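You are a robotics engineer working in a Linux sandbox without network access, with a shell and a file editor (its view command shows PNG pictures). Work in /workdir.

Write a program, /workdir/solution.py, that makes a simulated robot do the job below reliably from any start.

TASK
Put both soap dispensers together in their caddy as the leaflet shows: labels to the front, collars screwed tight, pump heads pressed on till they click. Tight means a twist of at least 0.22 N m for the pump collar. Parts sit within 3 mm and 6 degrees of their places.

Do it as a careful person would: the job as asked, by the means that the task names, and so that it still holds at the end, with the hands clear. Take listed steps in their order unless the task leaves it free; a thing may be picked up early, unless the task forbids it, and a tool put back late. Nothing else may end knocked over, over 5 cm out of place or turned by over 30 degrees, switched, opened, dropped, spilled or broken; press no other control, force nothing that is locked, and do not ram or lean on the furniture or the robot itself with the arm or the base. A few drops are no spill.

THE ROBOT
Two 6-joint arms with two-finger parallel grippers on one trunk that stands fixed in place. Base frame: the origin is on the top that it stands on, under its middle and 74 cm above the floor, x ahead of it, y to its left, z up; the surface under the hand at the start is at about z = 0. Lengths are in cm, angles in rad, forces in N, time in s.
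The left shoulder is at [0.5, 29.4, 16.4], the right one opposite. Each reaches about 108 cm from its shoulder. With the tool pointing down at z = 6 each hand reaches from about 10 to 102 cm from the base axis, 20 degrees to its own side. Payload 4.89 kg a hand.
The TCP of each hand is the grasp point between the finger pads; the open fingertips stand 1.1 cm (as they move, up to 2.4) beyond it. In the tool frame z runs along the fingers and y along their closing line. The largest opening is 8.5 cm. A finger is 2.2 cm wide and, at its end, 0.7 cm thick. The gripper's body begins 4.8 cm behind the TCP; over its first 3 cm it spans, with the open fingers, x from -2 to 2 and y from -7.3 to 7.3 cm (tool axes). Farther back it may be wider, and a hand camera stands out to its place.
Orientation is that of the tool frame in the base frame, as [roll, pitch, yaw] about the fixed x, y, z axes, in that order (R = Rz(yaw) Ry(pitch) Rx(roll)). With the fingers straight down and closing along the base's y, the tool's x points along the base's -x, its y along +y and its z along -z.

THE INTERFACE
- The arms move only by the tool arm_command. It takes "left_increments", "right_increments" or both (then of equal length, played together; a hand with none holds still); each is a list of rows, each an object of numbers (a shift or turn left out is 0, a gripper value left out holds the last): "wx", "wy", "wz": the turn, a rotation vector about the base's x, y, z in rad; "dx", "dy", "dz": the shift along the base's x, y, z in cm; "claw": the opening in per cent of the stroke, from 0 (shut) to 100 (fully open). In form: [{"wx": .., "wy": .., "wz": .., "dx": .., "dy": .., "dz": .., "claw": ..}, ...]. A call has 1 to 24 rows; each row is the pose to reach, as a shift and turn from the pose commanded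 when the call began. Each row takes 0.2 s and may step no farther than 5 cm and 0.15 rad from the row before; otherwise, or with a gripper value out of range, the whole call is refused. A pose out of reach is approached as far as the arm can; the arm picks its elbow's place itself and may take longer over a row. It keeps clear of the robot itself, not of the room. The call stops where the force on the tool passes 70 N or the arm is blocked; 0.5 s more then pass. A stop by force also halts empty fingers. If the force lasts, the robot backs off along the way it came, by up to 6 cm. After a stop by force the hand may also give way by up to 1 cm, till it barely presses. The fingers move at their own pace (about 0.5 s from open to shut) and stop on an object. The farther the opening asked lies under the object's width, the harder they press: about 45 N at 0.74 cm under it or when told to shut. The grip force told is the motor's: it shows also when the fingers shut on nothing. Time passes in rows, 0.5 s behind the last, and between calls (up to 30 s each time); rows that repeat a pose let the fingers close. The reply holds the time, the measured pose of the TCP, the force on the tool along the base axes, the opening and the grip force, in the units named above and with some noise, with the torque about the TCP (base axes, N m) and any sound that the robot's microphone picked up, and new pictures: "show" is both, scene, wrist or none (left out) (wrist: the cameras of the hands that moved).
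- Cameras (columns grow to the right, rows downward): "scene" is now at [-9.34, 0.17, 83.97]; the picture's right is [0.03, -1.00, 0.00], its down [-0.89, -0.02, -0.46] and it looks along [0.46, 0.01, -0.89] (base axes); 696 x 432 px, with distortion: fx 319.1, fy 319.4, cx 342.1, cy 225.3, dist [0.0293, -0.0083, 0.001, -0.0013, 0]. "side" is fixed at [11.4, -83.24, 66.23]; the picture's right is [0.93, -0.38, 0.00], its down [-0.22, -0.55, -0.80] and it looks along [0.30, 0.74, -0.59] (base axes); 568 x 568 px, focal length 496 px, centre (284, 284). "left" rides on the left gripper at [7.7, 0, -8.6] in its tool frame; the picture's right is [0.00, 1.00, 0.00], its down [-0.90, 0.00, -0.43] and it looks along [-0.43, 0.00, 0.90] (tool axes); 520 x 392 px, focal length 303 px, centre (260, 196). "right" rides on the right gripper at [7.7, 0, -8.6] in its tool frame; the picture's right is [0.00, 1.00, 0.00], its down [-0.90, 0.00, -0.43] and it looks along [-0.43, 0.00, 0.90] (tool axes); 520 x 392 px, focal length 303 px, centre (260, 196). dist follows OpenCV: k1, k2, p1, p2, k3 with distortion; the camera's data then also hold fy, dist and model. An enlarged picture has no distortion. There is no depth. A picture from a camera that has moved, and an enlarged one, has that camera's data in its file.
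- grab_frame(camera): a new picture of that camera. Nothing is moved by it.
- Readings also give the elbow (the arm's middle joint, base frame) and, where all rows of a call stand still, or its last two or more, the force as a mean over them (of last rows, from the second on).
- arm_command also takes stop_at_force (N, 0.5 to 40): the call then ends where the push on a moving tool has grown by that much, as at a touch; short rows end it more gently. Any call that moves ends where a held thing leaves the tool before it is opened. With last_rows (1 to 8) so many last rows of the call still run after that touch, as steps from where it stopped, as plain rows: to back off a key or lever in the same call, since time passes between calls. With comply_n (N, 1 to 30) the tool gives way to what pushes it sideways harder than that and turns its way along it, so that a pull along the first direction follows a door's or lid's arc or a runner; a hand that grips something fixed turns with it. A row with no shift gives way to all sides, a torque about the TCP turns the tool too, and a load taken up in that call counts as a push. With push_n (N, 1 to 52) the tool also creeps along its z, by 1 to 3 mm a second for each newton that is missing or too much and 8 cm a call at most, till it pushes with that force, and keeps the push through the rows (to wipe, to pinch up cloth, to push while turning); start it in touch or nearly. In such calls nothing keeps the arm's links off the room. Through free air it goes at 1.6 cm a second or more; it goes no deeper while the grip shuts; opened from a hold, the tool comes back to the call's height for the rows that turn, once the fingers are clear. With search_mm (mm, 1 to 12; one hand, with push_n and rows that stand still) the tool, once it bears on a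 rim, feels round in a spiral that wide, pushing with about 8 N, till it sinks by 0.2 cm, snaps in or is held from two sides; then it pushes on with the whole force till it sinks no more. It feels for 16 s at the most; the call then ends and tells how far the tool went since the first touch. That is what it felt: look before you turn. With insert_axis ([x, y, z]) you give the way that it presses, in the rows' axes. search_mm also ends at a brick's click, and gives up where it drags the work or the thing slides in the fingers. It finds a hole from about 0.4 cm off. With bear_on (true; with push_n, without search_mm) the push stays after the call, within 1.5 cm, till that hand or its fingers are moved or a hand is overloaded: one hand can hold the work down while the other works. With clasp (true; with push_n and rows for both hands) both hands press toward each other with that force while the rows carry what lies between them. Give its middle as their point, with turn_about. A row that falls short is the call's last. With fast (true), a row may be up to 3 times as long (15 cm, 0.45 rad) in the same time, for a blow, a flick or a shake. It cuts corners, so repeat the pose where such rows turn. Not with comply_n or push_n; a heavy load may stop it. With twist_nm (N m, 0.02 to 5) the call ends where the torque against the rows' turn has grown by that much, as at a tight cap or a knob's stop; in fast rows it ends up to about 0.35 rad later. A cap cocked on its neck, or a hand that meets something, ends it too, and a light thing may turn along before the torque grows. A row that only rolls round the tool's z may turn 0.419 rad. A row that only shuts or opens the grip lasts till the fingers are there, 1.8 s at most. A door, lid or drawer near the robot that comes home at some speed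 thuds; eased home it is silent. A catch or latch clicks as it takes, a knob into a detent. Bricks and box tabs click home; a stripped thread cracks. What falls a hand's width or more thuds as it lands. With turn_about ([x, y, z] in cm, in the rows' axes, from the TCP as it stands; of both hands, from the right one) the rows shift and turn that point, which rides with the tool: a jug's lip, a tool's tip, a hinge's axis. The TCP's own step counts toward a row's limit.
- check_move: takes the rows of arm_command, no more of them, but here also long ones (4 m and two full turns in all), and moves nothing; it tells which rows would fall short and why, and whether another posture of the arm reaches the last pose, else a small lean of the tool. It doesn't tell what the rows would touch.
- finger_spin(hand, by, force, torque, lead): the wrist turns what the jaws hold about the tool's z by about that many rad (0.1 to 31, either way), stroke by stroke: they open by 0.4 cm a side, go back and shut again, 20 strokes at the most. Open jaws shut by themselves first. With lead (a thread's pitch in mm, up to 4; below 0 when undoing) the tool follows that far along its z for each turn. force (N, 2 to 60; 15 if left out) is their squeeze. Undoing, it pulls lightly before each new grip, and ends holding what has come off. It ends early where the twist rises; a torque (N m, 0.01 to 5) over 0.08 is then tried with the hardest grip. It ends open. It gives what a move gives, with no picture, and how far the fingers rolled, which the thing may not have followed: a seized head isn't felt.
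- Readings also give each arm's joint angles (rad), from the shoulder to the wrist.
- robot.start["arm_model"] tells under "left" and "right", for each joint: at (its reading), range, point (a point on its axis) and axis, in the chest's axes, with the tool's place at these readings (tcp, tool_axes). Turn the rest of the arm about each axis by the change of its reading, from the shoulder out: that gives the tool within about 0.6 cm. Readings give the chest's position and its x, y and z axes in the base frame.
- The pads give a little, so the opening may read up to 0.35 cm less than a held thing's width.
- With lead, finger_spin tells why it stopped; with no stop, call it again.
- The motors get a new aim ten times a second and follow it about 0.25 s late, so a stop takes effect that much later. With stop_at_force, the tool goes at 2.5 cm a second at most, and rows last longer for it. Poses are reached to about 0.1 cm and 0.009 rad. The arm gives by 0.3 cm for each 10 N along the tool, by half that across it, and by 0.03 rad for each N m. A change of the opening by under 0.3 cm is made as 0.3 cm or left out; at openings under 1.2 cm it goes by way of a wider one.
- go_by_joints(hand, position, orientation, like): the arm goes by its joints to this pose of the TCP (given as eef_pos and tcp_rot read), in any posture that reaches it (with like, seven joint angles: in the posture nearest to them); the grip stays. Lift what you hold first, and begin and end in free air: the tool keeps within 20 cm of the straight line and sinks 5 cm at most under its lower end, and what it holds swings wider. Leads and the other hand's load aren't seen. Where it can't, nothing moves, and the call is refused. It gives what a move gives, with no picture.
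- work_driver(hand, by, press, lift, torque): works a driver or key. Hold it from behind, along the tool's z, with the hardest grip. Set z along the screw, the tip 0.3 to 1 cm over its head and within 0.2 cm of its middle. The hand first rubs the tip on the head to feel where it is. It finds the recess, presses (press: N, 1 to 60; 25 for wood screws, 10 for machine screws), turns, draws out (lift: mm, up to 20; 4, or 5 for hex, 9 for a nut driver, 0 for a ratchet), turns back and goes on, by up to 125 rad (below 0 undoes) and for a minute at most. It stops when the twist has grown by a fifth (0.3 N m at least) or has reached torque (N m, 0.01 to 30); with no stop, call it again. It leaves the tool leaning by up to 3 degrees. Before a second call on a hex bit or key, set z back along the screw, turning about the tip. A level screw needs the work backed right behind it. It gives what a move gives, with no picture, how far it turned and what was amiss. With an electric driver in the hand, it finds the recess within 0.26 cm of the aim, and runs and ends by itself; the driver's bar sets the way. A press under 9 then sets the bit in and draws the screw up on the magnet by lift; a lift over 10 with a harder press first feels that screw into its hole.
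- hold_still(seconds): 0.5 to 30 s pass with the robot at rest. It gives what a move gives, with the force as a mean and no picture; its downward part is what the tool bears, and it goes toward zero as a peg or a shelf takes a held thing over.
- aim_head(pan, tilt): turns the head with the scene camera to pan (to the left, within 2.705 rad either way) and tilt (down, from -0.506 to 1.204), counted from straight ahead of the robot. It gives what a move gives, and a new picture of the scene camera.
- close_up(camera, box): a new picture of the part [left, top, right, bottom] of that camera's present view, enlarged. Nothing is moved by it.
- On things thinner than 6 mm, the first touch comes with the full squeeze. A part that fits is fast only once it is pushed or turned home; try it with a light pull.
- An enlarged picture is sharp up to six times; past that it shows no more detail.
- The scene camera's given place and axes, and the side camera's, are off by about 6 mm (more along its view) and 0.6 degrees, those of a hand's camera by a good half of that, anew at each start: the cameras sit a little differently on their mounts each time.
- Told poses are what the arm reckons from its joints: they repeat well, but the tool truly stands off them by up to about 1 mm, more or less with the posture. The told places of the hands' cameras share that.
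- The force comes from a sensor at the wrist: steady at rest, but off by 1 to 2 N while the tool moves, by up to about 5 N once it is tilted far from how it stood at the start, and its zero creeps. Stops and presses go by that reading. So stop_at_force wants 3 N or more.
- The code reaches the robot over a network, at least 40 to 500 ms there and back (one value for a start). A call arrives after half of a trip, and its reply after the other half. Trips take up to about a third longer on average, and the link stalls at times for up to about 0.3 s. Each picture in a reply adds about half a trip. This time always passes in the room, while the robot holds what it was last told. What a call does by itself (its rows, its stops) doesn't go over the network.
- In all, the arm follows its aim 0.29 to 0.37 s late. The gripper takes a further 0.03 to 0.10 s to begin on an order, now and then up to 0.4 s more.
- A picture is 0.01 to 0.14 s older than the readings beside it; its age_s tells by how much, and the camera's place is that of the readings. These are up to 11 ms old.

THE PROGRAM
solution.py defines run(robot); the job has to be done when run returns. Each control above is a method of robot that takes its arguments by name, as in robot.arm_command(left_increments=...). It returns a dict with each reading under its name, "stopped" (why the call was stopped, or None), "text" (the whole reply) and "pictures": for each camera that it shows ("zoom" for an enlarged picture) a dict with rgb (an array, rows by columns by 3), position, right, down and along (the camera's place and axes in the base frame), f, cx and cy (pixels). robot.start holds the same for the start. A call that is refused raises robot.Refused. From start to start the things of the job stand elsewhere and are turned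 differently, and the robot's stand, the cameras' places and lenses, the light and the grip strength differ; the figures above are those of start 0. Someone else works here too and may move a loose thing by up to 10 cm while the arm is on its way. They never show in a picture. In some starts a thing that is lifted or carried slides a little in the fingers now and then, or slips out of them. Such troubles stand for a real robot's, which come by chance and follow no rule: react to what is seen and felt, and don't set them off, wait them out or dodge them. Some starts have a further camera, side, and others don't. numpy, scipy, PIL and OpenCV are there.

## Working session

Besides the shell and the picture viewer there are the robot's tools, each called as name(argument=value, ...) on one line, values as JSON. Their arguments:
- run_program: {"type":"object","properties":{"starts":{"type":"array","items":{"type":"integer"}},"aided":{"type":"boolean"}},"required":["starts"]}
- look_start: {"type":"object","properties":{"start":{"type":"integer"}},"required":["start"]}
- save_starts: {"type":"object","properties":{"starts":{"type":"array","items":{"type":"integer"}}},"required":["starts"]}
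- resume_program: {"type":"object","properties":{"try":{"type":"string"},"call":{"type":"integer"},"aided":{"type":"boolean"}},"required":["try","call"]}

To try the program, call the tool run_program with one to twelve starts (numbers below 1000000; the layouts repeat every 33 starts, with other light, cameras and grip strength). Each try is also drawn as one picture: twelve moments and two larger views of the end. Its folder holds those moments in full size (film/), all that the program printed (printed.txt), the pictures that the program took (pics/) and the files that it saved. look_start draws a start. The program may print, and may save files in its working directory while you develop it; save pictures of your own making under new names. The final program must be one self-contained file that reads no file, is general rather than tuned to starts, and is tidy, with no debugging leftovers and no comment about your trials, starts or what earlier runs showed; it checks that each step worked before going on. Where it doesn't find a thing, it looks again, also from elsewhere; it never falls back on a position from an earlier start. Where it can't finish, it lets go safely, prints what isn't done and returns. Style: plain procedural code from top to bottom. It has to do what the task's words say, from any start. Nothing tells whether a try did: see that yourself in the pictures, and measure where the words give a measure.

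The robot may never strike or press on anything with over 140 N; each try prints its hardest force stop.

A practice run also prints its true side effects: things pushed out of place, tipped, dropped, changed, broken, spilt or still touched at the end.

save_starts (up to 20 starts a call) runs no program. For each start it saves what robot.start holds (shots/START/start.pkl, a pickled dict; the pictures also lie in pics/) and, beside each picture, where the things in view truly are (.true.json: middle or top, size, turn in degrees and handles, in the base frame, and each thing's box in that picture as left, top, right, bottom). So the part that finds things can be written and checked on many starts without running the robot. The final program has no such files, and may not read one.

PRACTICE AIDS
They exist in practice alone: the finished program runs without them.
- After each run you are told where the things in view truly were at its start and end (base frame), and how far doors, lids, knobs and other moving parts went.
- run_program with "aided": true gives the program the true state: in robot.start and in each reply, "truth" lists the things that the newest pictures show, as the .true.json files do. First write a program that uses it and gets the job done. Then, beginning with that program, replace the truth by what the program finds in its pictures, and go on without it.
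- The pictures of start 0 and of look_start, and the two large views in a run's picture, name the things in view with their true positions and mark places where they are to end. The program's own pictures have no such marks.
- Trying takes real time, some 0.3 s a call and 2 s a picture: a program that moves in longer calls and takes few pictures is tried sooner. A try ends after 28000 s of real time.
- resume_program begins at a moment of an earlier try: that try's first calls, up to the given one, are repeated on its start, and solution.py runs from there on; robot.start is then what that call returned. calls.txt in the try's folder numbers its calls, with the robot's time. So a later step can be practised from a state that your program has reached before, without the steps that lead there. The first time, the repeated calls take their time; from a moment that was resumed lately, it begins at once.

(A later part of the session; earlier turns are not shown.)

```bash
cd /workdir && cat src/a_geometry.py src/d_arms.py
```

```text
import collections
import functools
import itertools
from types import SimpleNamespace

import cv2
import numpy as np
from scipy.spatial import ConvexHull
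from scipy.spatial.transform import Rotation

HANDS = ('left', 'right')
X, Y, Z = np.eye(3)
S = SimpleNamespace()                   # the robot, its last reply and all that is known of the bench


# ---------------------------------------------------------------- frames

def unit(v):
    v = np.asarray(v, float)
    return v / (np.sqrt((v * v).sum(-1, keepdims=True)) + 1e-12)


def frame(place=(0, 0, 0), turn=(0, 0, 0)):
    T = np.eye(4)
    T[:3, :3] = cv2.Rodrigues(np.asarray(turn, float))[0]
    T[:3, 3] = place
    return T


def frame_from_axes(place, axes):
    return frame(place, Rotation.from_matrix(np.transpose(axes)).as_rotvec())


def turned(axis, degrees):
    return frame(turn=axis * np.radians(degrees))


def turn_of(T):
    return Rotation.from_matrix(T[:3, :3]).as_rotvec()


def inverse(T):
    back = T.copy()
    back[:3, :3] = T[:3, :3].T
    back[:3, 3] = -T[:3, 3] @ T[:3, :3]
    return back


def apply(T, points):
    return np.asarray(points, float) @ T[:3, :3].T + T[:3, 3]


def nudged(T, shift, turn, pivot):
    """T turned about the pivot and then shifted, all in the outer frame."""
    return frame(pivot + shift, turn) @ frame(-pivot) @ T


def angle_between(a, b):
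    return np.degrees(np.arccos(np.clip(unit(a) @ unit(b), -1, 1)))


def gap_between(A, B):
    return np.linalg.norm(A[:3, 3] - B[:3, 3])


def is_near(A, B, shift, turn):
    return gap_between(A, B) < shift and np.linalg.norm(turn_of(A @ inverse(B))) < turn


def yaw_of(T):
    return np.degrees(np.arctan2(T[1, 0], T[0, 0]))


def aligning(a, b):
    """The shortest turn that takes the direction a to b."""
    return unit(np.cross(a, b)) * np.radians(angle_between(a, b))


def spread(reach, step):
    return np.linspace(-reach, reach, 2 * int(round(reach / step)) + 1)


def grid(*axes):
    return np.stack(np.meshgrid(*axes, indexing='ij'), -1).reshape(-1, len(axes)).astype(float)


# ---------------------------------------------------------------- shapes
# A shape is a set of convex solids. Its z is its upright axis, its x its front, its origin under its foot.

GREY, DARK, WHITE = (0, -1.8, -1.8), (-0.5, -1.0, -1.0), (0.4, -1.5, -1.5)
AMBER, GREEN, PALE, BLACK, NEUTRAL = (0, 4, 0), (0, -1.6, 0), (2, 0, 0), (-2, 0, 0), (0, 0, 0)


def ring(z, radius, half_x=0, half_y=0, sides=40):
    """A circle, or with half_x and half_y a rectangle of those half sizes with corners of that radius."""
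    a = (np.arange(sides) + 0.5) * 2 * np.pi / sides
    core = np.maximum([half_x - radius, half_y - radius], 0)
    round_part = np.c_[np.cos(a), np.sin(a)]
    return np.c_[np.sign(round_part) * core + radius * round_part, np.full(sides, z)]


def lathe(*profile, sides=40):
    return np.vstack([ring(*step, sides=sides) for step in profile])


def oblong(z, half_x, half_y, x=0, y=0):
    return np.array([(x + i * half_x, y + j * half_y, z) for i, j in ((1, 1), (-1, 1), (-1, -1), (1, -1))])


def bore_lines(height, radius, chamfer):
    """The rims of a chamfered hole along z, as seen from above and from below."""
    inner = [ring(z, radius) for z in (chamfer, height - chamfer)]
    return ([(path, Z) for path in (ring(height, radius + chamfer), *inner)]
            + [(path, -Z) for path in (ring(0, radius + chamfer), *inner)])


def planes_of(points):
    return np.unique(ConvexHull(points).equations.round(5), axis=0)


def edges_of(points, bend):
    """Rows of start, end, the normals of both faces and whether the edge shows from any side."""
    hull = ConvexHull(points)
    normals = hull.equations[:, :3]
    rows = []
    for i, k in itertools.product(range(len(normals)), range(3)):
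        j = hull.neighbors[i, k]
        if i < j and normals[i] @ normals[j] < 0.99999:
            a, b = hull.points[np.delete(hull.simplices[i], k)]
            rows.append(np.r_[a, b, normals[i], normals[j], angle_between(normals[i], normals[j]) > bend])
    return rows


def make_shape(solids, lines=(), plain=(), bore=0, bend=25, tint=NEUTRAL, tint_aloft=NEUTRAL, spacing=0.15, faint_below=-1):
    """lines: (closed path, normal of its face). plain: solids whose edges aren't looked for. bore: radius of a hole along z.
    tint: weights of log brightness, log red/green and log green/blue that tell the thing from wood.
    tint_aloft: the same for a thing in the hand or on a bottle. faint_below: edges under this height hardly show against wood."""
    rows = [row for points in solids for row in edges_of(points, bend)]
    rows += [np.r_[a, b, normal, normal, 1] for path, normal in lines for a, b in zip(path, np.roll(path, 1, 0))]
    samples = []
    for row in rows:
        span = row[3:6] - row[:3]
        count = max(1, int(round(np.linalg.norm(span) / spacing)))
        samples += [np.r_[row[:3] + span * (i + 0.5) / count, unit(span), row[6:], np.linalg.norm(span) / count]
                    for i in range(count)]
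    samples = np.reshape(samples, (-1, 14))
    side_a, side_b = (np.c_[normals, -(normals * samples[:, :3]).sum(1)] for normals in (samples[:, 6:9], samples[:, 9:12]))
    solids = [np.asarray(points, float) for points in (*solids, *plain)]
    corners = np.vstack(solids)
    middle = (corners.min(0) + corners.max(0)) / 2
    return SimpleNamespace(solids=solids, planes=[planes_of(points) for points in solids], corners=corners, middle=middle,
                           radius=np.linalg.norm(corners - middle, axis=1).max(), height=corners[:, 2].max(), bore=bore,
                           point=samples[:, :3], tangent=samples[:, 3:6], side_a=side_a, side_b=side_b,
                           sharp=samples[:, 12] > 0, length=samples[:, 13], clear=samples[:, 2] > faint_below,
                           tint=np.array(tint, 'f4'), tint_aloft=np.array(tint_aloft, 'f4'))


POCKETS = {'amber bottle': -4.6, 'green bottle': 4.6}
CADDY_FLOOR, CADDY_TOP, BOARD_TOP = 0.8, 3.6, 1.0
RACK_PLACES = [(-7.5, -4.5, 1.4), (-7.5, 4.5, 1.4)]
BOTTLE = [np.vstack([lathe((0, 0.8, 2.68, 2.68), (9.18, 0.8, 2.68, 2.68), (9.39, 0.7, 2.51, 2.51), sides=16), ring(9.6, 1.4, sides=16)]),
          lathe((9.4, 1.4), (11.3, 1.4))]
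STEM = [lathe((10.14, 0.385), (13.29, 0.385), (13.4, 0.285), sides=24)]
MOUTH = [(ring(11.3, 1.4), Z), (ring(11.3, 1.1), Z)]
SHAPES = {
    'caddy': make_shape([], [(oblong(CADDY_TOP, 4.4, 9), Z)] + [(oblong(CADDY_TOP, 2.78, 2.78, y=y), Z) for y in POCKETS.values()],
                        [grid((-4.4, 4.4), (-9, 9), (0, CADDY_TOP))], spacing=0.4),
    'bottle board': make_shape([grid((-10, 10), (-10, 10), (0, BOARD_TOP))], tint=PALE, spacing=1),
    'pump board': make_shape([grid((-11, 11), (-11, 11), (0, BOARD_TOP)), grid((-8.95, -6.05), (-7.1, 7.1), (10.6, 11.4))],
                             plain=[grid((-8.5, -6.5), (-1.5, 1.5), (BOARD_TOP, 10.6))], tint=PALE, spacing=1),
    'leaflet': make_shape([[(x - back, y, z) for x, z in ((9.65, 0), (-3.8, 26.5)) for y in (-21, 21) for back in (0, 0.4)]],
                          plain=[[(x, y, z) for x, z in ((9.2, 0), (-9.65, 0), (-4.2, 26.2)) for y in (-21, 21)]], tint=GREY, spacing=1.5),
    'basket': make_shape([lathe((0, 3.5, 15, 10.5), (6.5, 4, 16, 11.5), sides=16)], tint=(0.8, 0, 1.2), spacing=1.5),
    'amber bottle': make_shape(BOTTLE, MOUTH, bend=180, tint=AMBER, tint_aloft=AMBER, spacing=0.4),
    'green bottle': make_shape(BOTTLE, MOUTH, bend=180, tint=GREEN, tint_aloft=GREEN, spacing=0.4),
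    'label': make_shape([grid((2.69, 2.7), (-1.75, 1.75), (4.25, 7.75))], tint=PALE, tint_aloft=PALE),
    'seal': make_shape([lathe((0.63, 1.39), (0.8, 1.39)), lathe((0, 1.05), (0.63, 1.05))],
                       bore_lines(0.8, 0.775, 0.07), bore=0.775, tint=GREY, tint_aloft=PALE),
    'insert': make_shape([*STEM, lathe((10, 1.29), (10.14, 1.29)), lathe((6.5, 0.225), (7.3, 0.675), (10, 0.675), sides=24),
                          lathe((0, 0.225), (6.5, 0.225), sides=16)], tint=WHITE, faint_below=6.5),
    'collar': make_shape([lathe((0, 1.75), (2, 1.74))], [(ring(2, 0.425), Z), (ring(0, 1.45), -Z)], tint=AMBER),
    'sleeve': make_shape([lathe((0, 0.717), (0.04, 0.757), (1.16, 0.757), (1.2, 0.717))],
                         bore_lines(1.2, 0.42, 0.09), bore=0.42, tint=GREY, spacing=0.1),
    'head': make_shape([lathe((1.2, 1.3), (2, 1.3), (2.2, 1.1)), lathe((0, 0.75), (1.2, 0.75)),
                        grid((1, 3.95), (-0.39, 0.39), (1.38, 1.93))], tint=DARK, tint_aloft=BLACK),
    'arm base': make_shape([], plain=[lathe((0, 7.6), (2, 7.6), sides=16), lathe((0, 6.1), (22.5, 6.1), sides=16)]),
    'mast': make_shape([], plain=[grid((-11, 9), (-5.3, 5.3), (0, 13)), np.r_[ring(10, 3, sides=8), ring(80, 3, sides=8) - 12.5 * X],
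                                  grid((-22, -1), (-11, 11), (72, 95))]),
    'walls': make_shape([], plain=[grid((-99, 99), (90, 130), (0, 150)), grid((38, 80), (-99, 130), (0, 150)),
                                   [(x, y, z) for x, z in ((17, 74), (17, 150), (40, 150), (40, 62)) for y in (-99, 130)]]),
    'unknown': make_shape([], plain=[grid((14, 70), (-15, 70), (0, 15)), grid((50, 70), (-40, 45), (0, 27))]),
}


def fingertip(gap):
    """How far the fingertips stand beyond the TCP at that opening."""
    return np.sqrt(5.71 ** 2 - (gap / 2 - 0.49) ** 2) - 3.25


@functools.lru_cache(None)
def gripper_shape(gap):
    """The fingers and the palm in the tool frame, as far as the hand camera can see them."""
    tip, y = fingertip(gap), gap / 2
    finger = [grid((-1.1, 1.1), (y, y + 0.7), (tip - 3.75, tip)), grid((-0.8, 0.8), (y + 0.7, y + 1.35), (tip - 3.75, tip - 0.5)),
              np.array([(x, *p) for x in (-1.8, 1.8) for p in ((y + 0.2, tip - 3.6), (y + 3.1, tip - 4.2), (7, -8), (1, -8))])]
    return make_shape([], plain=finger + [points * (1, -1, 1) for points in finger] + [grid((-2, 2), (-3, 3), (-10, -4.8))])


def make_thing(kind, pose):
    return SimpleNamespace(kind=kind, shape=SHAPES[kind], pose=pose, score=0.0, tried=[])


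def middle_of(thing):
    return apply(thing.pose, thing.shape.middle)


def lowest_of(thing):
    return apply(thing.pose, thing.shape.corners)[:, 2].min()


def is_aloft(shape, pose):
    return apply(pose, shape.corners)[:, 2].min() > 2.0


def tilt_of(pose):
    return angle_between(pose[:3, 2], Z)


def planes_in(things):
    """The planes of all the things' solids in the outer frame, solid by solid."""
    return [planes @ back for thing in things for back in [inverse(thing.pose)] for planes in thing.shape.planes]


def screened(points, eye, solids, grown=-0.03):
    """For each point and each solid, grown by so much: whether the solid hides the point from the eye."""
    if not solids:
        return np.zeros((len(points), 0), bool)
    planes, firsts = np.vstack(solids), np.cumsum([0] + [len(planes) for planes in solids[:-1]])
    start = planes[:, :3] @ points.T + (planes[:, 3:] - grown)
    slope = planes[:, :3] @ (eye - points).T + 1e-9
    crossing = -start / slope
    enters = np.maximum.reduceat(np.where(slope < 0, crossing, 0), firsts)
    leaves = np.minimum.reduceat(np.where(slope > 0, crossing, 1), firsts)
    return (np.maximum(enters, 0) < np.minimum(leaves, 1)).T


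def self_screened(points, eye, shape):
    hidden = screened(points, eye, shape.planes).any(1)
    if shape.bore:
        mouth = shape.height - 0.1 if eye[2] > 0 else 0.1
        leaving = points + (eye - points) * ((mouth - points[:, 2:]) / (eye[2] - points[:, 2:])).clip(0, 1)
        hidden &= np.maximum(np.hypot(*points.T[:2]), np.hypot(*leaving.T[:2])) > shape.bore + 0.02
    return hidden


def outline(shape, pose, eye, screens, count, faint=False):
    """Up to that many points on the edges that the eye sees past the screens, in the shape's frame.
    With them their directions, outward normals (0 off the silhouette), the length per point and the share that is seen."""
    local_eye = apply(inverse(pose), eye)
    a, b = (side[:, :3] @ local_eye + side[:, 3] > 0 for side in (shape.side_a, shape.side_b))
    seen = np.flatnonzero(np.where(shape.sharp, a | b, a != b) & (shape.clear | faint))
    run = np.cumsum(shape.length[seen])
    if not len(seen):
        return SimpleNamespace(point=np.zeros((0, 3)))
    seen = seen[np.searchsorted(run, (np.arange(count) + 0.5) / count * run[-1])]
    points, ray = shape.point[seen], unit(local_eye - shape.point[seen])
    outward = unit(np.cross(shape.tangent[seen], ray))
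    outward *= np.sign((outward * (shape.side_a[seen] + shape.side_b[seen])[:, :3]).sum(1))[:, None]
    hidden, inner = self_screened(np.r_[points, points + 0.15 * outward - ray * 2 * shape.radius], local_eye, shape).reshape(2, -1)
    outward[(a == b)[seen] | inner] = 0
    free = ~hidden & ~screened(apply(pose, points), eye, screens).any(1)
    return SimpleNamespace(point=points[free], tangent=shape.tangent[seen][free], outward=outward[free], length=run[-1] / count,
                           share=free.sum() / max(1, (~hidden).sum()))


# ---------------------------------------------------------------- the arms and the room they need
# The robot is taken as balls: rows of x, y, z and radius.

TURNING = [0, 1, 3, 4, 5, 6]
DOWNWARD = turned(Y, 180)
SNUG, ROOMY = 0.08, 2.0


def tool_pose(hand):
    return frame(S.reply[hand + '_eef_pos'], Rotation.from_euler('xyz', S.reply[hand + '_tcp_rot']).as_rotvec())


def joints_of(hand):
    return np.array(S.reply[hand + '_joint angles'])[TURNING]


def gap_of(hand):
    return S.reply[hand + '_finger_gap']


def other_hand(hand):
    return HANDS[hand == 'left']


def beads(start, end, radius):
    count = int(np.linalg.norm(np.subtract(end, start)) / radius) + 2
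    return np.c_[np.linspace(start, end, count), np.full(count, radius)]


def make_arm(hand):
    start, model = S.robot.start, S.robot.start['arm_model'][hand]
    chest = frame_from_axes(start['chest position'], start['chest axes'])
    tool = chest @ frame_from_axes(model['tcp'], model['tool_axes'])
    points, axes = apply(chest, np.array(model['point'])[TURNING]), unit(np.array(model['axis'])[TURNING] @ chest[:3, :3].T)
    twists = np.zeros((6, 4, 4))
    twists[:, :3, :3], twists[:, :3, 3] = np.cross(np.eye(3), axes[:, None]), np.cross(points, axes)
    base, shoulder, elbow, wrist, knee, heel = points
    side = unit(shoulder - base)
    parts = [beads(base + 4 * side, shoulder + 2 * side, 6.3),
             np.r_[beads(shoulder, elbow + 13 * side, 5.5), beads(elbow + 2 * side, elbow + 14 * side, 5.8)],
             np.r_[beads(elbow, wrist, 4.3), beads(elbow, elbow + 6 * unit(wrist - elbow), 6.0)],
             beads(wrist - 2.5 * side, knee, 4.8), beads(knee, heel, 5.0)]
    limits = np.array(model['range'])[TURNING] + (0.1, -0.1)
    limits[2], limits[4] = limits[2] + (0.17, 0.06), (0.4, np.pi - 0.4)
    return SimpleNamespace(at=np.array(model['at'])[TURNING], limits=limits, points=points, axes=axes, twists=twists, tool=tool,
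                           balls=np.vstack(parts), link=np.repeat(range(5), [len(part) for part in parts]), barred=[])


def link_poses(arm, joints):
    """For each posture, how each link has moved from the model's posture."""
    turn = (np.atleast_2d(joints) - arm.at).T[..., None, None]
    twists = arm.twists[:, None]
    steps = np.eye(4) + np.sin(turn) * twists + (1 - np.cos(turn)) * (twists @ twists)
    return np.stack(list(itertools.accumulate(steps, np.matmul)), 1)


def carried_by(poses, points):
    return (poses[..., :3, :3] @ points[..., :3, None])[..., 0] + poses[..., :3, 3]


def postures(hand, poses):
    """Joint angles for each of the tool poses, elbow up as at the start, and whether they reach it."""
    arm = S.arms[hand]
    joints = np.tile(arm.at, (len(poses), 1))
    for _ in range(30):
        links = link_poses(arm, joints)
        tools = links[:, 5] @ arm.tool
        turn = Rotation.from_matrix(poses[:, :3, :3] @ tools[:, :3, :3].swapaxes(1, 2)).as_rotvec()
        error = np.c_[poses[:, :3, 3] - tools[:, :3, 3], 20 * turn]
        if np.abs(error).max() < 0.005:
            break
        axes = (links[..., :3, :3] @ arm.axes[..., None])[..., 0]
        J = np.dstack([np.cross(axes, tools[:, None, :3, 3] - carried_by(links, arm.points)), 20 * axes])
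        step = np.linalg.solve(J @ J.swapaxes(1, 2) + 0.5 * np.eye(6), J @ error[..., None])[..., 0]
        joints += step / np.maximum(1, 2.5 * np.abs(step).max(1, keepdims=True))
        joints[:, :5] = joints[:, :5].clip(*arm.limits[:5].T)
    joints[:, 5] = (joints[:, 5] + np.pi) % (2 * np.pi) - np.pi
    return joints, (np.abs(error).max(1) < 0.05) & (np.abs(joints[:, 5]) < arm.limits[5, 1])


@functools.lru_cache(None)
def gripper_balls(gap):
    tip, y = fingertip(gap), gap / 2
    finger = [beads((x, y + 0.35, tip - 0.35), (x, y + 0.35, tip - 3.4), 0.35)[::2] for x in (-0.75, -0.25, 0.25, 0.75)]
    finger += [beads((x, y + 0.95, tip - 0.95), (x, y + 0.95, tip - 3.4), 0.4)[::2] for x in (-0.4, 0.4)]
    finger += [beads((x, y + 1.3, tip - 4.8), (x, y + 2.2, tip - 4.8), 1.15) for x in (-0.8, 0.8)]
    finger += [beads((x, y + 2.4, tip - 5.8), (x, 5.1 + 0.11 * gap, -8.5), 1.35) for x in (-0.7, 0.7)]
    finger = np.vstack(finger)
    palm = [beads((x, -2.2, -5.5), (x, 2.2, -5.5), 0.8)[::2] for x in (-1.3, 0, 1.3)] + [beads((0, -2.2, -8), (0, 2.2, -8), 2.5)]
    body = [beads((0, 0, -12.5), (0, 0, -21), 4.1), np.c_[grid((-4.2, 5.2), [0], (-9.8, -11.4)), np.full(4, 1.9)],
            np.c_[grid((7.7, 9.1), (-0.5, 0.5), (-9.5, -11)), np.full(8, 1.7)]]
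    return np.vstack([finger, finger * (1, -1, 1, 1), *palm, *body])


def is_holding(hand):
    return bool(S.held) and S.held.hand == hand


def tool_balls(hand, gap):
    """The gripper and what it holds, in the tool frame. Fingers that hold a part open by 1.2 cm at the most."""
    if not is_holding(hand):
        return gripper_balls(round(gap, 1))
    points = apply(S.held.grip, S.held.shape.point[::len(S.held.shape.point) // 70 + 1])
    return np.r_[gripper_balls(round(min(gap, S.held.gap + 1.2), 1)), np.c_[points, np.zeros(len(points))]]


def room_among(things, centres, radii, reach=ROOMY + 1):
    """How far each ball is from the nearest of the things, up to the reach."""
    shape = centres.shape[:-1]
    centres, radii = centres.reshape(-1, 3), np.broadcast_to(radii, shape).ravel()
    room = np.full(len(centres), reach)
    for thing in things:
        corners = apply(thing.pose, thing.shape.corners)
        outside = np.maximum(corners.min(0) - centres, centres - corners.max(0)).clip(0)
        distance = np.sqrt(np.einsum('ij,ij->i', outside, outside))
        near = np.flatnonzero(distance - radii < reach)
        if len(near):
            depth = depth_in(thing, centres[near])
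            room[near] = np.minimum(room[near], np.where(distance[near] > 0, np.maximum(depth, distance[near]), depth) - radii[near])
    return room.reshape(shape)


def room_between(centres, radii, other_centres, other_radii):
    squares = ((centres ** 2).sum(-1)[..., None] + (other_centres ** 2).sum(-1)[..., None, :]
               - 2 * centres @ other_centres.swapaxes(-1, -2))
    return (np.sqrt(squares.clip(0)) - other_radii).min(-1) - radii


def tool_room(poses, gap, things, floor=0):
    """For each tool pose, how far the gripper is from the things and the floor."""
    balls = gripper_balls(round(gap, 1))
    centres = carried_by(poses[:, None], balls)
    return np.minimum(room_among(things, centres, balls[:, 3]), centres[..., 2] - balls[:, 3] - floor).min(1)


def body_of(hand, poses, joints, gap):
    """The arm's and the tool's balls: their centres for each tool pose, their radii and their links."""
    arm, balls = S.arms[hand], tool_balls(hand, gap)
    centres = np.hstack([carried_by(link_poses(arm, joints)[:, arm.link], arm.balls), carried_by(poses[:, None], balls)])
    return centres, np.r_[arm.balls[:, 3], balls[:, 3]], np.r_[arm.link, np.full(len(balls), 5)]


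def room_at(hand, poses, joints, gap, things, other_pose=None):
    """For each tool pose and each ball of that arm: its distance from the things, the bench top and the rest of the robot."""
    centres, radii, link = body_of(hand, poses, joints, gap)
    room = np.minimum(room_among([thing for thing in things if thing.kind != 'arm base'], centres, radii), centres[..., 2] - radii)
    room[:, link > 1] = np.minimum(room[:, link > 1], room_among(of_kind('arm base'), centres[:, link > 1], radii[link > 1]))
    for far, near in ((link > 2, link < 2), (link == 5, link == 2)):
        room[:, far] = np.minimum(room[:, far], room_between(centres[:, far], radii[far], centres[:, near], radii[near]))
    if other_pose is not None:
        other = other_hand(hand)
        other_centres, other_radii, _ = body_of(other, other_pose[None], postures(other, other_pose[None])[0], gap_of(other))
        room = np.minimum(room, room_between(centres, radii, other_centres[0], other_radii) - 1.5)
    return room


def effort(hand, poses, gap, things):
    """For each tool pose, how far, cramped and awkward it is for that arm; infinite where it can't be taken."""
    poses = np.reshape(poses, (-1, 4, 4))
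    cost = np.full(len(poses), np.inf)
    joints, reached = postures(hand, poses)
    if reached.any():
        poses, joints, arm = poses[reached], joints[reached], S.arms[hand]
        room = room_at(hand, poses, joints, gap, things)
        way = np.abs(joints - joints_of(hand)) @ (0.6, 0.2, 0.2, 0.2, 0.2, 0.15)
        cramped = (ROOMY - room[:, :len(arm.balls)].min(1).clip(None, ROOMY))
        awkward = (np.abs(joints[:, [0, 4, 5]] - (0, np.pi / 2, 0)) - (0.7, 0.6, 2.2)).clip(0) @ (4, 2, 2)
        barred = [any(np.abs(posture - other).max() < 0.3 for other in arm.barred) for posture in joints]
        cost[reached] = np.where((room.min(1) <= SNUG) | barred, np.inf, way + cramped + awkward)
    return cost


def straight(start, goal, step=4.4, angle=0.135):
    """Poses along the straight way, no farther apart than that."""
    shift, turn = goal[:3, 3] - start[:3, 3], turn_of(goal @ inverse(start))
    count = int(max(np.linalg.norm(shift) / step, np.linalg.norm(turn) / angle)) + 1
    return [nudged(start, shift * k / count, turn * k / count, start[:3, 3]) for k in range(1, count + 1)]


def swing(hand, start, goal):
    """Poses along the way on which the joints turn evenly from one posture to the other."""
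    arm = S.arms[hand]
    fine = link_poses(arm, np.linspace(start, goal, 300))[:, 5] @ arm.tool
    shifts = np.linalg.norm(np.diff(fine[:, :3, 3], axis=0), axis=1)
    turns = Rotation.from_matrix(fine[1:, :3, :3] @ fine[:-1, :3, :3].swapaxes(1, 2)).magnitude()
    run = np.cumsum(np.maximum(shifts / 4.1, turns / 0.125))
    count = int(run[-1]) + 1
    return list(fine[1:][np.searchsorted(run, np.arange(1, count + 1) / count * run[-1] - 1e-9)])


def raised(pose, balls, level, way=Z):
    """The pose, moved that way if need be till the balls are above the level."""
    return frame(way / max(way[2], 0.5) * max(0, level - (apply(pose, balls[:, :3])[:, 2] - balls[:, 3]).min())) @ pose


def route(hand, goal, gap, other_pose):
    """Tool poses that lead to the goal clear of everything, with the other hand at that pose: up, across and down. None if none do."""
    start, balls, things = tool_pose(hand), tool_balls(hand, gap), all_but(S.held)
    middle = frame((38, 22 if hand == 'left' else -22, 38)) @ DOWNWARD
    levels = ([0] if gap_between(start, goal) < 5 else []) + [19, 27, 35, 10]
    courses = [(level, []) for level in levels] + [(level, [middle]) for level in (19, 30, 0)]
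    ways = [(Z, Z)] + ([(-start[:3, 2], -goal[:3, 2])] if max(start[2, 2], goal[2, 2]) > -0.99 else [])
    for (level, via), (leaving, coming) in itertools.product(courses, ways):
        stations = np.array([raised(start, balls, level, leaving), *via, raised(goal, balls, level, coming)])
        joints = postures(hand, stations)[0]
        poses = [start] + (straight(start, stations[0]) if gap_between(start, stations[0]) > 0.1 else [])
        for here, there in zip(joints, joints[1:]):
            poses += swing(hand, here, there)
        poses = np.array(poses + straight(poses[-1], goal))
        joints, reached = postures(hand, poses)
        room = room_at(hand, poses, joints, gap, things, other_pose)
        wanted = np.minimum(ROOMY, np.minimum(room[0], room[-1])) - 0.3
        if room[-1].min() <= 0:
            break
        if reached[3:].all() and (room > wanted).all() and np.abs(np.diff(joints, axis=0)).max() < 0.8:
            return list(poses[1:])
    return None
```

```bash
cd /workdir && cat src/b_vision.py src/c_find.py
```

```text
# ---------------------------------------------------------------- pictures

def camera_pose(picture):
    return frame_from_axes(picture['position'], [picture['right'], picture['down'], picture['along']])


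def make_view(hand, picture, gap):
    """A picture with its colour and edge maps. Edges are kept as doubled-angle vectors."""
    smooth = cv2.GaussianBlur(picture['rgb'].astype('f4'), (0, 0), 1.0)
    level = cv2.GaussianBlur(smooth, (0, 0), 4) + 10
    gx, gy = (cv2.Sobel(smooth, -1, *order, scale=1 / 8) / level for order in ((1, 0), (0, 1)))
    edges = np.dstack([(gx * gx - gy * gy).sum(2), (2 * gx * gy).sum(2)])
    r, g, b = np.moveaxis(np.log(smooth + 6), 2, 0)
    told = camera_pose(picture)
    fingers = SimpleNamespace(shape=gripper_shape(round(gap, 1)), pose=told @ inverse(S.mount[hand]))
    return SimpleNamespace(hand=hand, told=told, f=picture['f'], centre=np.array([picture['cx'], picture['cy']]) - 0.5,
                           size=np.array(smooth.shape[1::-1]), colour=np.dstack([(r + g + b) / 3, r - g, g - b]), edges=edges,
                           fingers=fingers, maps={})


def eye_pose(view):
    return view.told @ S.correction[view.hand]


def project(view, points):
    local = apply(inverse(eye_pose(view)), points)
    return local[..., :2] / np.maximum(local[..., 2:], 0.1) * view.f + view.centre


def pixels_per_cm(view, point):
    return view.f / max(apply(inverse(eye_pose(view)), point)[2], 1.0)


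def in_picture(view, pixels, border=3):
    inside = (pixels > border) & (pixels < view.size - 1 - border)
    return inside[..., 0] & inside[..., 1]


def sample(image, pixels):
    """The image's values at a two-dimensional array of pixels."""
    return cv2.remap(image, np.ascontiguousarray(pixels, 'f4'), None, cv2.INTER_LINEAR, borderMode=cv2.BORDER_REPLICATE)


def saturated(power):
    return power / (power + 0.04 ** 2)


def across(edges, normals):
    """How strongly the sampled edge vectors run across the normals."""
    x, y = normals[..., 0], normals[..., 1]
    return edges[..., 0] * (x * x - y * y) + edges[..., 1] * 2 * x * y


def blurred_edges(view, blur):
    """Edges thinned to lines, then spread so that a clear one gives about 1 within the blur (pixels)."""
    if 'thin' not in view.maps:
        power = np.linalg.norm(view.edges, axis=2)
        angle = np.arctan2(view.edges[..., 1], view.edges[..., 0]) / 2
        here, step = np.dstack(np.meshgrid(*map(np.arange, view.size))), np.dstack([np.cos(angle), np.sin(angle)])
        crest = (power >= sample(power, here + step)) & (power > sample(power, here - step))
        view.maps['thin'] = view.edges * (crest * saturated(power) / (power + 1e-12))[..., None]
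    blur = 1.3 ** round(np.log(max(blur, 0.8)) / np.log(1.3))
    if blur not in view.maps:
        view.maps[blur] = cv2.GaussianBlur(view.maps['thin'], (0, 0), blur) * np.float32(2.5 * blur)
    return view.maps[blur]


def cover(view, things, margin=4):
    """A mask that is 0 where the fingers or the things are in the picture and 1 elsewhere."""
    mask = np.ones(view.size[::-1], 'f4')
    for thing in (view.fingers, *things):
        for points in thing.shape.solids:
            corners = project(view, apply(thing.pose, points)).clip(-9000, 9000).astype('i4')
            cv2.fillConvexPoly(mask, cv2.convexHull(corners), 0)
    mask[[0, -1]] = mask[:, [0, -1]] = 0
    return cv2.erode(mask, np.ones((2 * margin + 1,) * 2, 'u1'))


# ---------------------------------------------------------------- matching shapes to pictures

def sights(middle, radius, views, others):
    """The views that take in a ball at that place, each with the solids that may hide some of it."""
    found, solids = [], planes_in(others)
    for view in views:
        if in_picture(view, project(view, middle), -radius * pixels_per_cm(view, middle)):
            around = solids + planes_in([view.fingers])
            near = screened(middle[None], eye_pose(view)[:3, 3], around, radius)[0]
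            found.append((view, list(itertools.compress(around, near))))
    return found


def support(shape, pose, shifts, view, edge, blur):
    """For each shift of the pose and each point of the edge: its pixel, and how well edges and colour bear it out (up to 1)."""
    back = inverse(eye_pose(view))
    to_eye = back @ pose
    local = (apply(to_eye, edge.point) + (shifts @ back[:3, :3].T)[:, None]).astype('f4')
    rays = local[..., :2] / np.maximum(local[..., 2:], 1)
    pixels = rays * np.float32(view.f) + view.centre.astype('f4')
    along = (edge.tangent @ to_eye[:3, :3].T).astype('f4')
    normals = (along[:, :2] - rays * along[:, 2:])[..., ::-1] * np.float32([1, -1])
    scale = pixels_per_cm(view, apply(pose, shape.middle))
    value = (across(sample(blurred_edges(view, blur * scale), pixels), normals) / (normals ** 2).sum(2)).clip(0, 1)
    rim, tint = edge.outward.any(1), shape.tint_aloft if is_aloft(shape, pose) else shape.tint
    if tint.any() and rim.any():
        out = (edge.outward[rim] @ to_eye[:3, :3].T).astype('f4')
        out = (out[:, :2] - rays[:, rim] * out[:, 2:]) * np.float32(max(1.5, (blur + 0.03 * shape.radius) * scale))
        contrast = (sample(view.colour, pixels[:, rim] - out) - sample(view.colour, pixels[:, rim] + out)) @ tint
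        value[:, rim] = (value[:, rim] + contrast.clip(-1, 1)) / 2
    return pixels, value


def rate(shape, pose, shifts, seen_in, blur, strict=False):
    """How well the shape shows in the sights, for each shift of the pose: 0 (not) to 1.
    strict: the weaker half of the silhouette counts as much as all the rest."""
    total, weight, most = np.zeros(len(shifts)), np.zeros(len(shifts)), 0
    for view, screens in seen_in:
        edge = outline(shape, pose, eye_pose(view)[:3, 3], screens, 72, is_aloft(shape, pose))
        if len(edge.point) > 3:
            pixels, value = support(shape, pose, shifts, view, edge, blur)
            inside, scale = in_picture(view, pixels), pixels_per_cm(view, apply(pose, shape.middle))
            rim = np.sort(value[0, inside[0] & edge.outward.any(1)])
            if strict and len(rim) > 3:
                value = (value + rim[:len(rim) // 2].mean()) / 2
            total += (value * inside).mean(1) * edge.share * scale
            weight += inside.mean(1) * edge.share * scale
            most = max(most, scale)
    return total / (weight + 0.25 * most + 1e-9)


def score_of(thing, seen_in):
    return rate(thing.shape, thing.pose, np.zeros((1, 3)), seen_in, 0.03, strict=True)[0]


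def outlines(thing, seen_in):
    edges = [(view, outline(thing.shape, thing.pose, eye_pose(view)[:3, 3], screens, 130, faint=True)) for view, screens in seen_in]
    return [(view, edge) for view, edge in edges if len(edge.point) > 3]


def measure(thing, view, edge, reach):
    """For each edge point: the point, the gradient of its pixel offset by its place, the offset to the nearest edge, a weight."""
    pose = eye_pose(view)
    to_eye = inverse(pose) @ thing.pose
    local, along = apply(to_eye, edge.point), edge.tangent @ to_eye[:3, :3].T
    depth = np.maximum(local[:, 2:], 1)
    rays, scale = local[:, :2] / depth, view.f / depth
    pixels, along = rays * view.f + view.centre, (along[:, :2] - rays * along[:, 2:]) * scale
    span = edge.length * np.hypot(*along.T) * in_picture(view, pixels)
    along = unit(along)
    normals = along[:, ::-1] * (1, -1)
    sigma = max(1.2, reach * scale.mean())
    steps = spread(2.5 * sigma + 1.5, 1)
    line = (pixels[:, None] + steps[:, None] * normals[:, None]).astype('f4')
    edges = sum(sample(view.edges, line + (k * along[:, None]).astype('f4')) for k in (-1.5, 0, 1.5)) / 3
    strength = np.sqrt(np.maximum(across(edges, normals[:, None]), 0))
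    before, at, after = strength[:, :-2], strength[:, 1:-1], strength[:, 2:]
    merit = ((at >= before) & (at > after)) * saturated(at ** 2) * np.exp(-0.5 * (steps[1:-1] / sigma) ** 2)
    best = np.arange(len(local)), merit.argmax(1)
    before, at, after = before[best], at[best], after[best]
    offsets = steps[1:-1][best[1]] + ((after - before) / (2 * np.maximum(2 * at - before - after, 1e-9))).clip(-1, 1) * (steps[1] - steps[0])
    slopes = (np.c_[normals, -(normals * rays).sum(1)] * scale) @ pose[:3, :3].T
    return apply(thing.pose, edge.point), slopes, offsets, merit[best] * span / (span.sum() / 40 + 6) / sigma ** 2


def fit(thing, seen_in, give, reach, axes=np.eye(3)):
    """Moves the thing onto its edges. give: how far it may shift (cm) and turn (rad) along each of the axes."""
    prior, moved = np.diag(1 / np.square(give)), np.zeros(6)
    for steps in ((1, 0.7, 0.5), (0.35, 0.25, 0.15), (0.08, 0, 0)):
        edges = outlines(thing, seen_in)
        for step in steps:
            pivot = middle_of(thing)
            normal, pull = prior.copy(), -prior @ moved
            for view, edge in edges:
                points, slopes, offsets, weights = measure(thing, view, edge, step * reach)
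                J = np.hstack([slopes @ axes, np.cross(points - pivot, slopes) @ axes])
                normal += J.T * weights @ J
                pull += J.T * weights @ offsets
            change = np.linalg.solve(normal, pull)
            moved += change
            thing.pose = nudged(thing.pose, axes @ change[:3], axes @ change[3:], pivot)
    thing.score = score_of(thing, seen_in)
    return thing.score


def refit(thing, seen_in, spans, give, axes=np.eye(3)):
    """Looks for the fitted thing up to so many cm off along each of the axes, and moves it if it shows clearly better there."""
    step = min(0.25, 0.12 * thing.shape.radius)
    shifts = grid(*[spread(span, step) for span in spans]) @ axes.T
    rival = make_thing(thing.kind, frame(shifts[rate(thing.shape, thing.pose, shifts, seen_in, 0.5 * step).argmax()]) @ thing.pose)
    if fit(rival, seen_in, give, step, axes) > thing.score + 0.06:
        thing.pose, thing.score = rival.pose, rival.score
    return thing.score


def fit_mount(hand, caddy, seen_in):
    """Finds how the camera sits on the hand, together with the caddy's place, from views at several wrist angles."""
    caddy.score = 0
    refit(caddy, seen_in[:1], (2, 2, 0), (1, 1, 0.003, 0.0005, 0.0005, 0.1))
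    shifts = grid(spread(1.6, 0.2), spread(1.6, 0.2), [0])
    offsets = shifts @ eye_pose(seen_in[0][0])[:3, :3]
    best = np.argmax(sum(rate(caddy.shape, caddy.pose, shifts - offsets @ eye_pose(sight[0])[:3, :3].T, [sight], 0.15) for sight in seen_in))
    caddy.pose, S.correction[hand] = frame(shifts[best]) @ caddy.pose, S.correction[hand] @ frame(offsets[best])
    prior = np.diag(1 / np.square([1, 1, 0.02, 0.001, 0.001, 0.1] + [0.4, 0.4, 0.6] + [0.005] * 3))
    moved = np.zeros(12)
    for step in np.r_[0.3 * 0.75 ** np.arange(9), 0, 0, 0]:
        pivot = middle_of(caddy)
        normal, pull = prior.copy(), -prior @ moved
        for view, edge in outlines(caddy, seen_in):
            points, slopes, offsets, weights = measure(caddy, view, edge, step)
            R, eye = eye_pose(view)[:3, :3], eye_pose(view)[:3, 3]
            J = np.hstack([slopes, np.cross(points - pivot, slopes), -slopes @ R, -np.cross(points - eye, slopes) @ R])
            normal += J.T * weights @ J
            pull += J.T * weights @ offsets
        change = np.linalg.solve(normal, pull)
        moved += change
        caddy.pose = nudged(caddy.pose, change[:3], change[3:6], pivot)
        S.correction[hand] = S.correction[hand] @ frame(change[6:9], change[9:])
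    return [score_of(caddy, [sight]) for sight in seen_in]


# ---------------------------------------------------------------- finding things

FREE = (1, 1, 1, 0.3, 0.3, 0.3)
LEVEL = (1, 1, 0.003, 0.0005, 0.0005, 0.3)
BOARDS = ('bottle board', 'pump board')
FIXTURES = {'caddy': ((18, 48), (-25, 35), 50), 'pump board': ((22, 48), (-42, 12), 20), 'bottle board': ((22, 48), (10, 56), 25),
            'leaflet': ((44, 70), (-20, 32), 20), 'basket': ((24, 48), (-70, -26), 12)}


def of_kind(*kinds):
    return [thing for thing in S.things if thing.kind in kinds]


def all_but(*things):
    return [other for other in S.things if not any(other is thing for thing in things)]


def sights_of(thing, views, reach=0.5):
    return sights(middle_of(thing), thing.shape.radius + reach, views, all_but(thing))


def depth_in(thing, points):
    """The points' distances from the thing, at the least; below 0 inside it."""
    local = apply(inverse(thing.pose), points)
    return np.min([(local @ planes[:, :3].T + planes[:, 3]).max(1) for planes in thing.shape.planes], axis=0)


def ground_under(place):
    """The height of what a thing at that place would lie on."""
    for caddy, y in itertools.product(of_kind('caddy'), POCKETS.values()):
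        if np.abs(apply(inverse(caddy.pose), place)[:2] - (0, y)).max() < 2.2:
            return CADDY_FLOOR
    for kinds, top in ((['caddy'], CADDY_TOP), (BOARDS, BOARD_TOP)):
        if any(depth_in(thing, [(*place[:2], top - 0.5)])[0] < 0 for thing in of_kind(*kinds)):
            return top
    return 0.0


def resting(shape, turn, place, ground):
    """The pose with that turn, its middle over the place and its lowest point on the ground."""
    pose = turn.copy()
    pose[:3, 3] = 0
    pose[:3, 3] = np.r_[(place - apply(pose, shape.middle))[:2], ground - apply(pose, shape.corners)[:, 2].min()]
    return pose


def find_fixture(kind, views, others):
    """Searches the bench for a piece of furniture that faces the robot."""
    shape, (x_range, y_range, yaw_reach) = SHAPES[kind], FIXTURES[kind]
    centre = np.array([np.mean(x_range), np.mean(y_range), 0])
    places = grid(np.arange(*x_range), np.arange(*y_range), [0])
    for other in others:
        places = places[depth_in(other, places + 0.5 * Z) > np.abs(shape.corners[:, :2]).max(0).min() - 3]
    shifts = places - centre
    masks, found = [cover(view, []) for view in views], []
    for yaw in 180 + spread(yaw_reach, 70 / shape.radius):
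        pose = frame(centre) @ turned(Z, yaw)
        edge = outline(shape, pose, centre + (-20, 0, 200), [], 60)
        total, weight = 0, 15
        for view, mask in zip(views, masks):
            pixels, value = support(shape, pose, shifts, view, edge, 0.6)
            shown = sample(mask, pixels)
            total, weight = total + (value * shown).sum(1), weight + shown.sum(1)
        found.append(((total / weight).max(), frame(shifts[(total / weight).argmax()]) @ pose))
    things = [make_thing(kind, pose) for _, pose in sorted(found, key=lambda entry: -entry[0])[:3]]
    return max(things, key=lambda thing: fit(thing, sights(middle_of(thing), shape.radius, views, others), LEVEL, 0.8))


def blobs(kind, views, count):
    """The places where the kind's colour stands out most from its surroundings."""
    shape, step = SHAPES[kind], 0.3
    xs, ys = np.arange(2, 72, step), np.arange(-62, 74, step)
    size, heights = (2.0, (2.7, 5.7)) if kind in POCKETS else (min(0.45 * shape.radius, 0.8), (1.0, 2.0))
    masks = [cover(view, [thing for thing in S.things if thing.kind not in (*BOARDS, 'walls')]) for view in views]
    found = []
    for z in heights:
        cells = grid(xs, ys, [z]).reshape(len(xs), len(ys), 3)
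        total = weight = 0
        for view, mask in zip(views, masks):
            pixels = project(view, cells)
            seen = sample(mask, pixels)
            value = sample(view.colour @ shape.tint, pixels) * seen
            near, far = ([cv2.GaussianBlur(image, (0, 0), k * size / step) + 1e-6 for image in (value, seen)] for k in (1, 2.5))
            share = near[1] * seen
            total, weight = total + share * (near[0] / near[1] - far[0] / far[1]), weight + share
        response = total / (weight + 0.3)
        peaks = (response == cv2.dilate(response, np.ones((int(3 * size / step) | 1,) * 2))) & (response > 0.04)
        found += zip(response[peaks], cells[peaks])
    places = []
    for _, place in sorted(found, key=lambda entry: -entry[0]):
        if all(np.hypot(*(place - other)[:2]) > 2 * size for other in places):
            places.append(place)
    return places[:count]


def attitudes(kind, tilt):
    """Turns in which a thing of that kind may lie at that tilt."""
    if tilt in (0, 180):
        spins = range(0, 90, 15) if kind in POCKETS else range(0, 360, 15) if kind == 'head' else [0]
        return [turned(Z, spin) @ turned(Y, tilt) for spin in spins]
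    rolls = (0, 45) if kind in POCKETS and tilt < 90 else (90, 270) if (kind, tilt) == ('head', 90) else [0]
    headings = range(0, 360, 10 if kind == 'insert' else 30 if tilt < 50 and kind != 'head' else 18)
    return [turned(Z, heading) @ turned(Y, tilt) @ turned(Z, roll) for heading in headings for roll in rolls]


def settle(thing, seen_in, reach):
    """Fits the thing freely; where it comes out close to lying flat on the ground, that is taken as the likelier pose."""
    fit(thing, seen_in, FREE, reach)
    faces = (-Z, X, -X, Y, -Y) if thing.kind in POCKETS else (-Z, Z)
    down = min((thing.pose[:3, :3] @ face for face in faces), key=lambda normal: normal[2])
    if not seen_in or lowest_of(thing) > 5 or angle_between(down, -Z) > (6 if thing.kind in POCKETS else 25):
        return thing.score
    middle, level = middle_of(thing), frame(turn=aligning(down, -Z)) @ thing.pose
    ray = sum(unit(eye_pose(view)[:3, 3] - middle) for view, _ in seen_in)
    grounds = (RACK_PLACES[0][2], 2.3) if thing.kind == 'insert' else {ground_under(middle + 0.4 * way) for way in (X, -X, Y, -Y)}
    thing.score *= 0.88 if thing.kind in POCKETS else 0.6 if thing.kind == 'sleeve' else 0.75
    for ground in grounds:
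        flat = make_thing(thing.kind, resting(thing.shape, level, middle, ground))
        lift = (middle_of(flat) - middle)[2]
        flat.pose[:2, 3] += ray[:2] / ray[2] * lift
        if abs(lift) < 2 and fit(flat, seen_in, LEVEL, 0.5 * reach) > thing.score:
            thing.pose, thing.score = flat.pose, flat.score
    return thing.score


def identify(kind, place, views, tilts, reach, others, ground=None):
    """The thing of that kind near the place that suits the views best."""
    shape, ground = SHAPES[kind], ground or ground_under(place)
    step = min(0.7, 0.2 * shape.radius)
    shifts = grid(spread(reach, step), spread(reach, step), [0])
    seen_in = sights(np.r_[place[:2], ground + shape.middle[2]], shape.radius + reach, views, others)
    guesses = []
    for tilt in tilts:
        poses = [resting(shape, turn, place, ground) for turn in attitudes(kind, tilt)]
        scores = np.array([rate(shape, pose, shifts, seen_in, 0.5 * step) for pose in poses])
        which, shift = np.unravel_index(scores.argmax(), scores.shape)
        guesses.append((scores.max(), make_thing(kind, frame(shifts[shift]) @ poses[which])))
    best = max(score for score, _ in guesses)
    return max((thing for score, thing in guesses if score >= best - 0.25 * abs(best)), key=lambda thing: settle(thing, seen_in, 0.7 * step))


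TILTS = {'amber bottle': (0, 18, 40, 62, 90), 'green bottle': (0, 18, 40, 62, 90), 'seal': (0, 45, 135, 180),
         'collar': (0, 30, 90, 180), 'sleeve': (0, 90), 'head': (0, 25, 90, 180), 'insert': (90,)}


def find_parts(kind, views, count):
    """What may be parts of that kind, the clearest first. Tipped poses are tried where upright ones don't make up the count."""
    reach = 3.0 if kind in POCKETS else 0.35 * SHAPES[kind].radius + 0.3
    racked = [make_thing(kind, board.pose @ frame(place)) for board in of_kind('pump board') for place in RACK_PLACES if kind == 'insert']
    racked = [insert for insert in racked if fit(insert, sights_of(insert, views), LEVEL, 0.2) > 0.14]
    if len(racked) >= count:
        return sorted(racked, key=lambda thing: -thing.score)
    places = blobs(kind, views, 2 if kind in POCKETS else 7)
    found = [identify(kind, place, views, TILTS[kind][:None if kind in POCKETS else 1], reach, S.things) for place in places]
    for i in np.argsort([-thing.score for thing in found]):
        if sum(thing.score > 0.3 for thing in found) < count and found[i].score < 0.3 and kind not in POCKETS:
            found[i] = identify(kind, places[i], views, TILTS[kind], reach, S.things)
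    return sorted(racked + found, key=lambda thing: -thing.score)


def label_signs(bottle, views):
    """For the bottle's front, left, back and right: above 0 where the label shows, below 0 where the side is seen bare, else 0."""
    signs = np.zeros(4)
    for side in range(4):
        label = make_thing('label', bottle.pose @ turned(Z, 90 * side))
        points = apply(label.pose, grid([2.7], spread(1.75, 0.9), 6 + spread(1.75, 0.9)))
        shifts = grid([0], spread(0.2, 0.1), spread(0.2, 0.1)) @ label.pose[:3, :3].T
        for view, screens in sights(middle_of(label), label.shape.radius, views, all_but(bottle)):
            eye = eye_pose(view)[:3, 3]
            slant = unit(eye - middle_of(label)) @ label.pose[:3, 0]
            shown = np.mean(in_picture(view, project(view, points)) & ~screened(points, eye, screens).any(1))
            if slant > 0.25 and shown > 0.6:
                score = rate(label.shape, label.pose, shifts, [(view, screens)], 0.05).max()
                signs[side] += (score - 0.33) * slant * pixels_per_cm(view, middle_of(label))
    return signs
```

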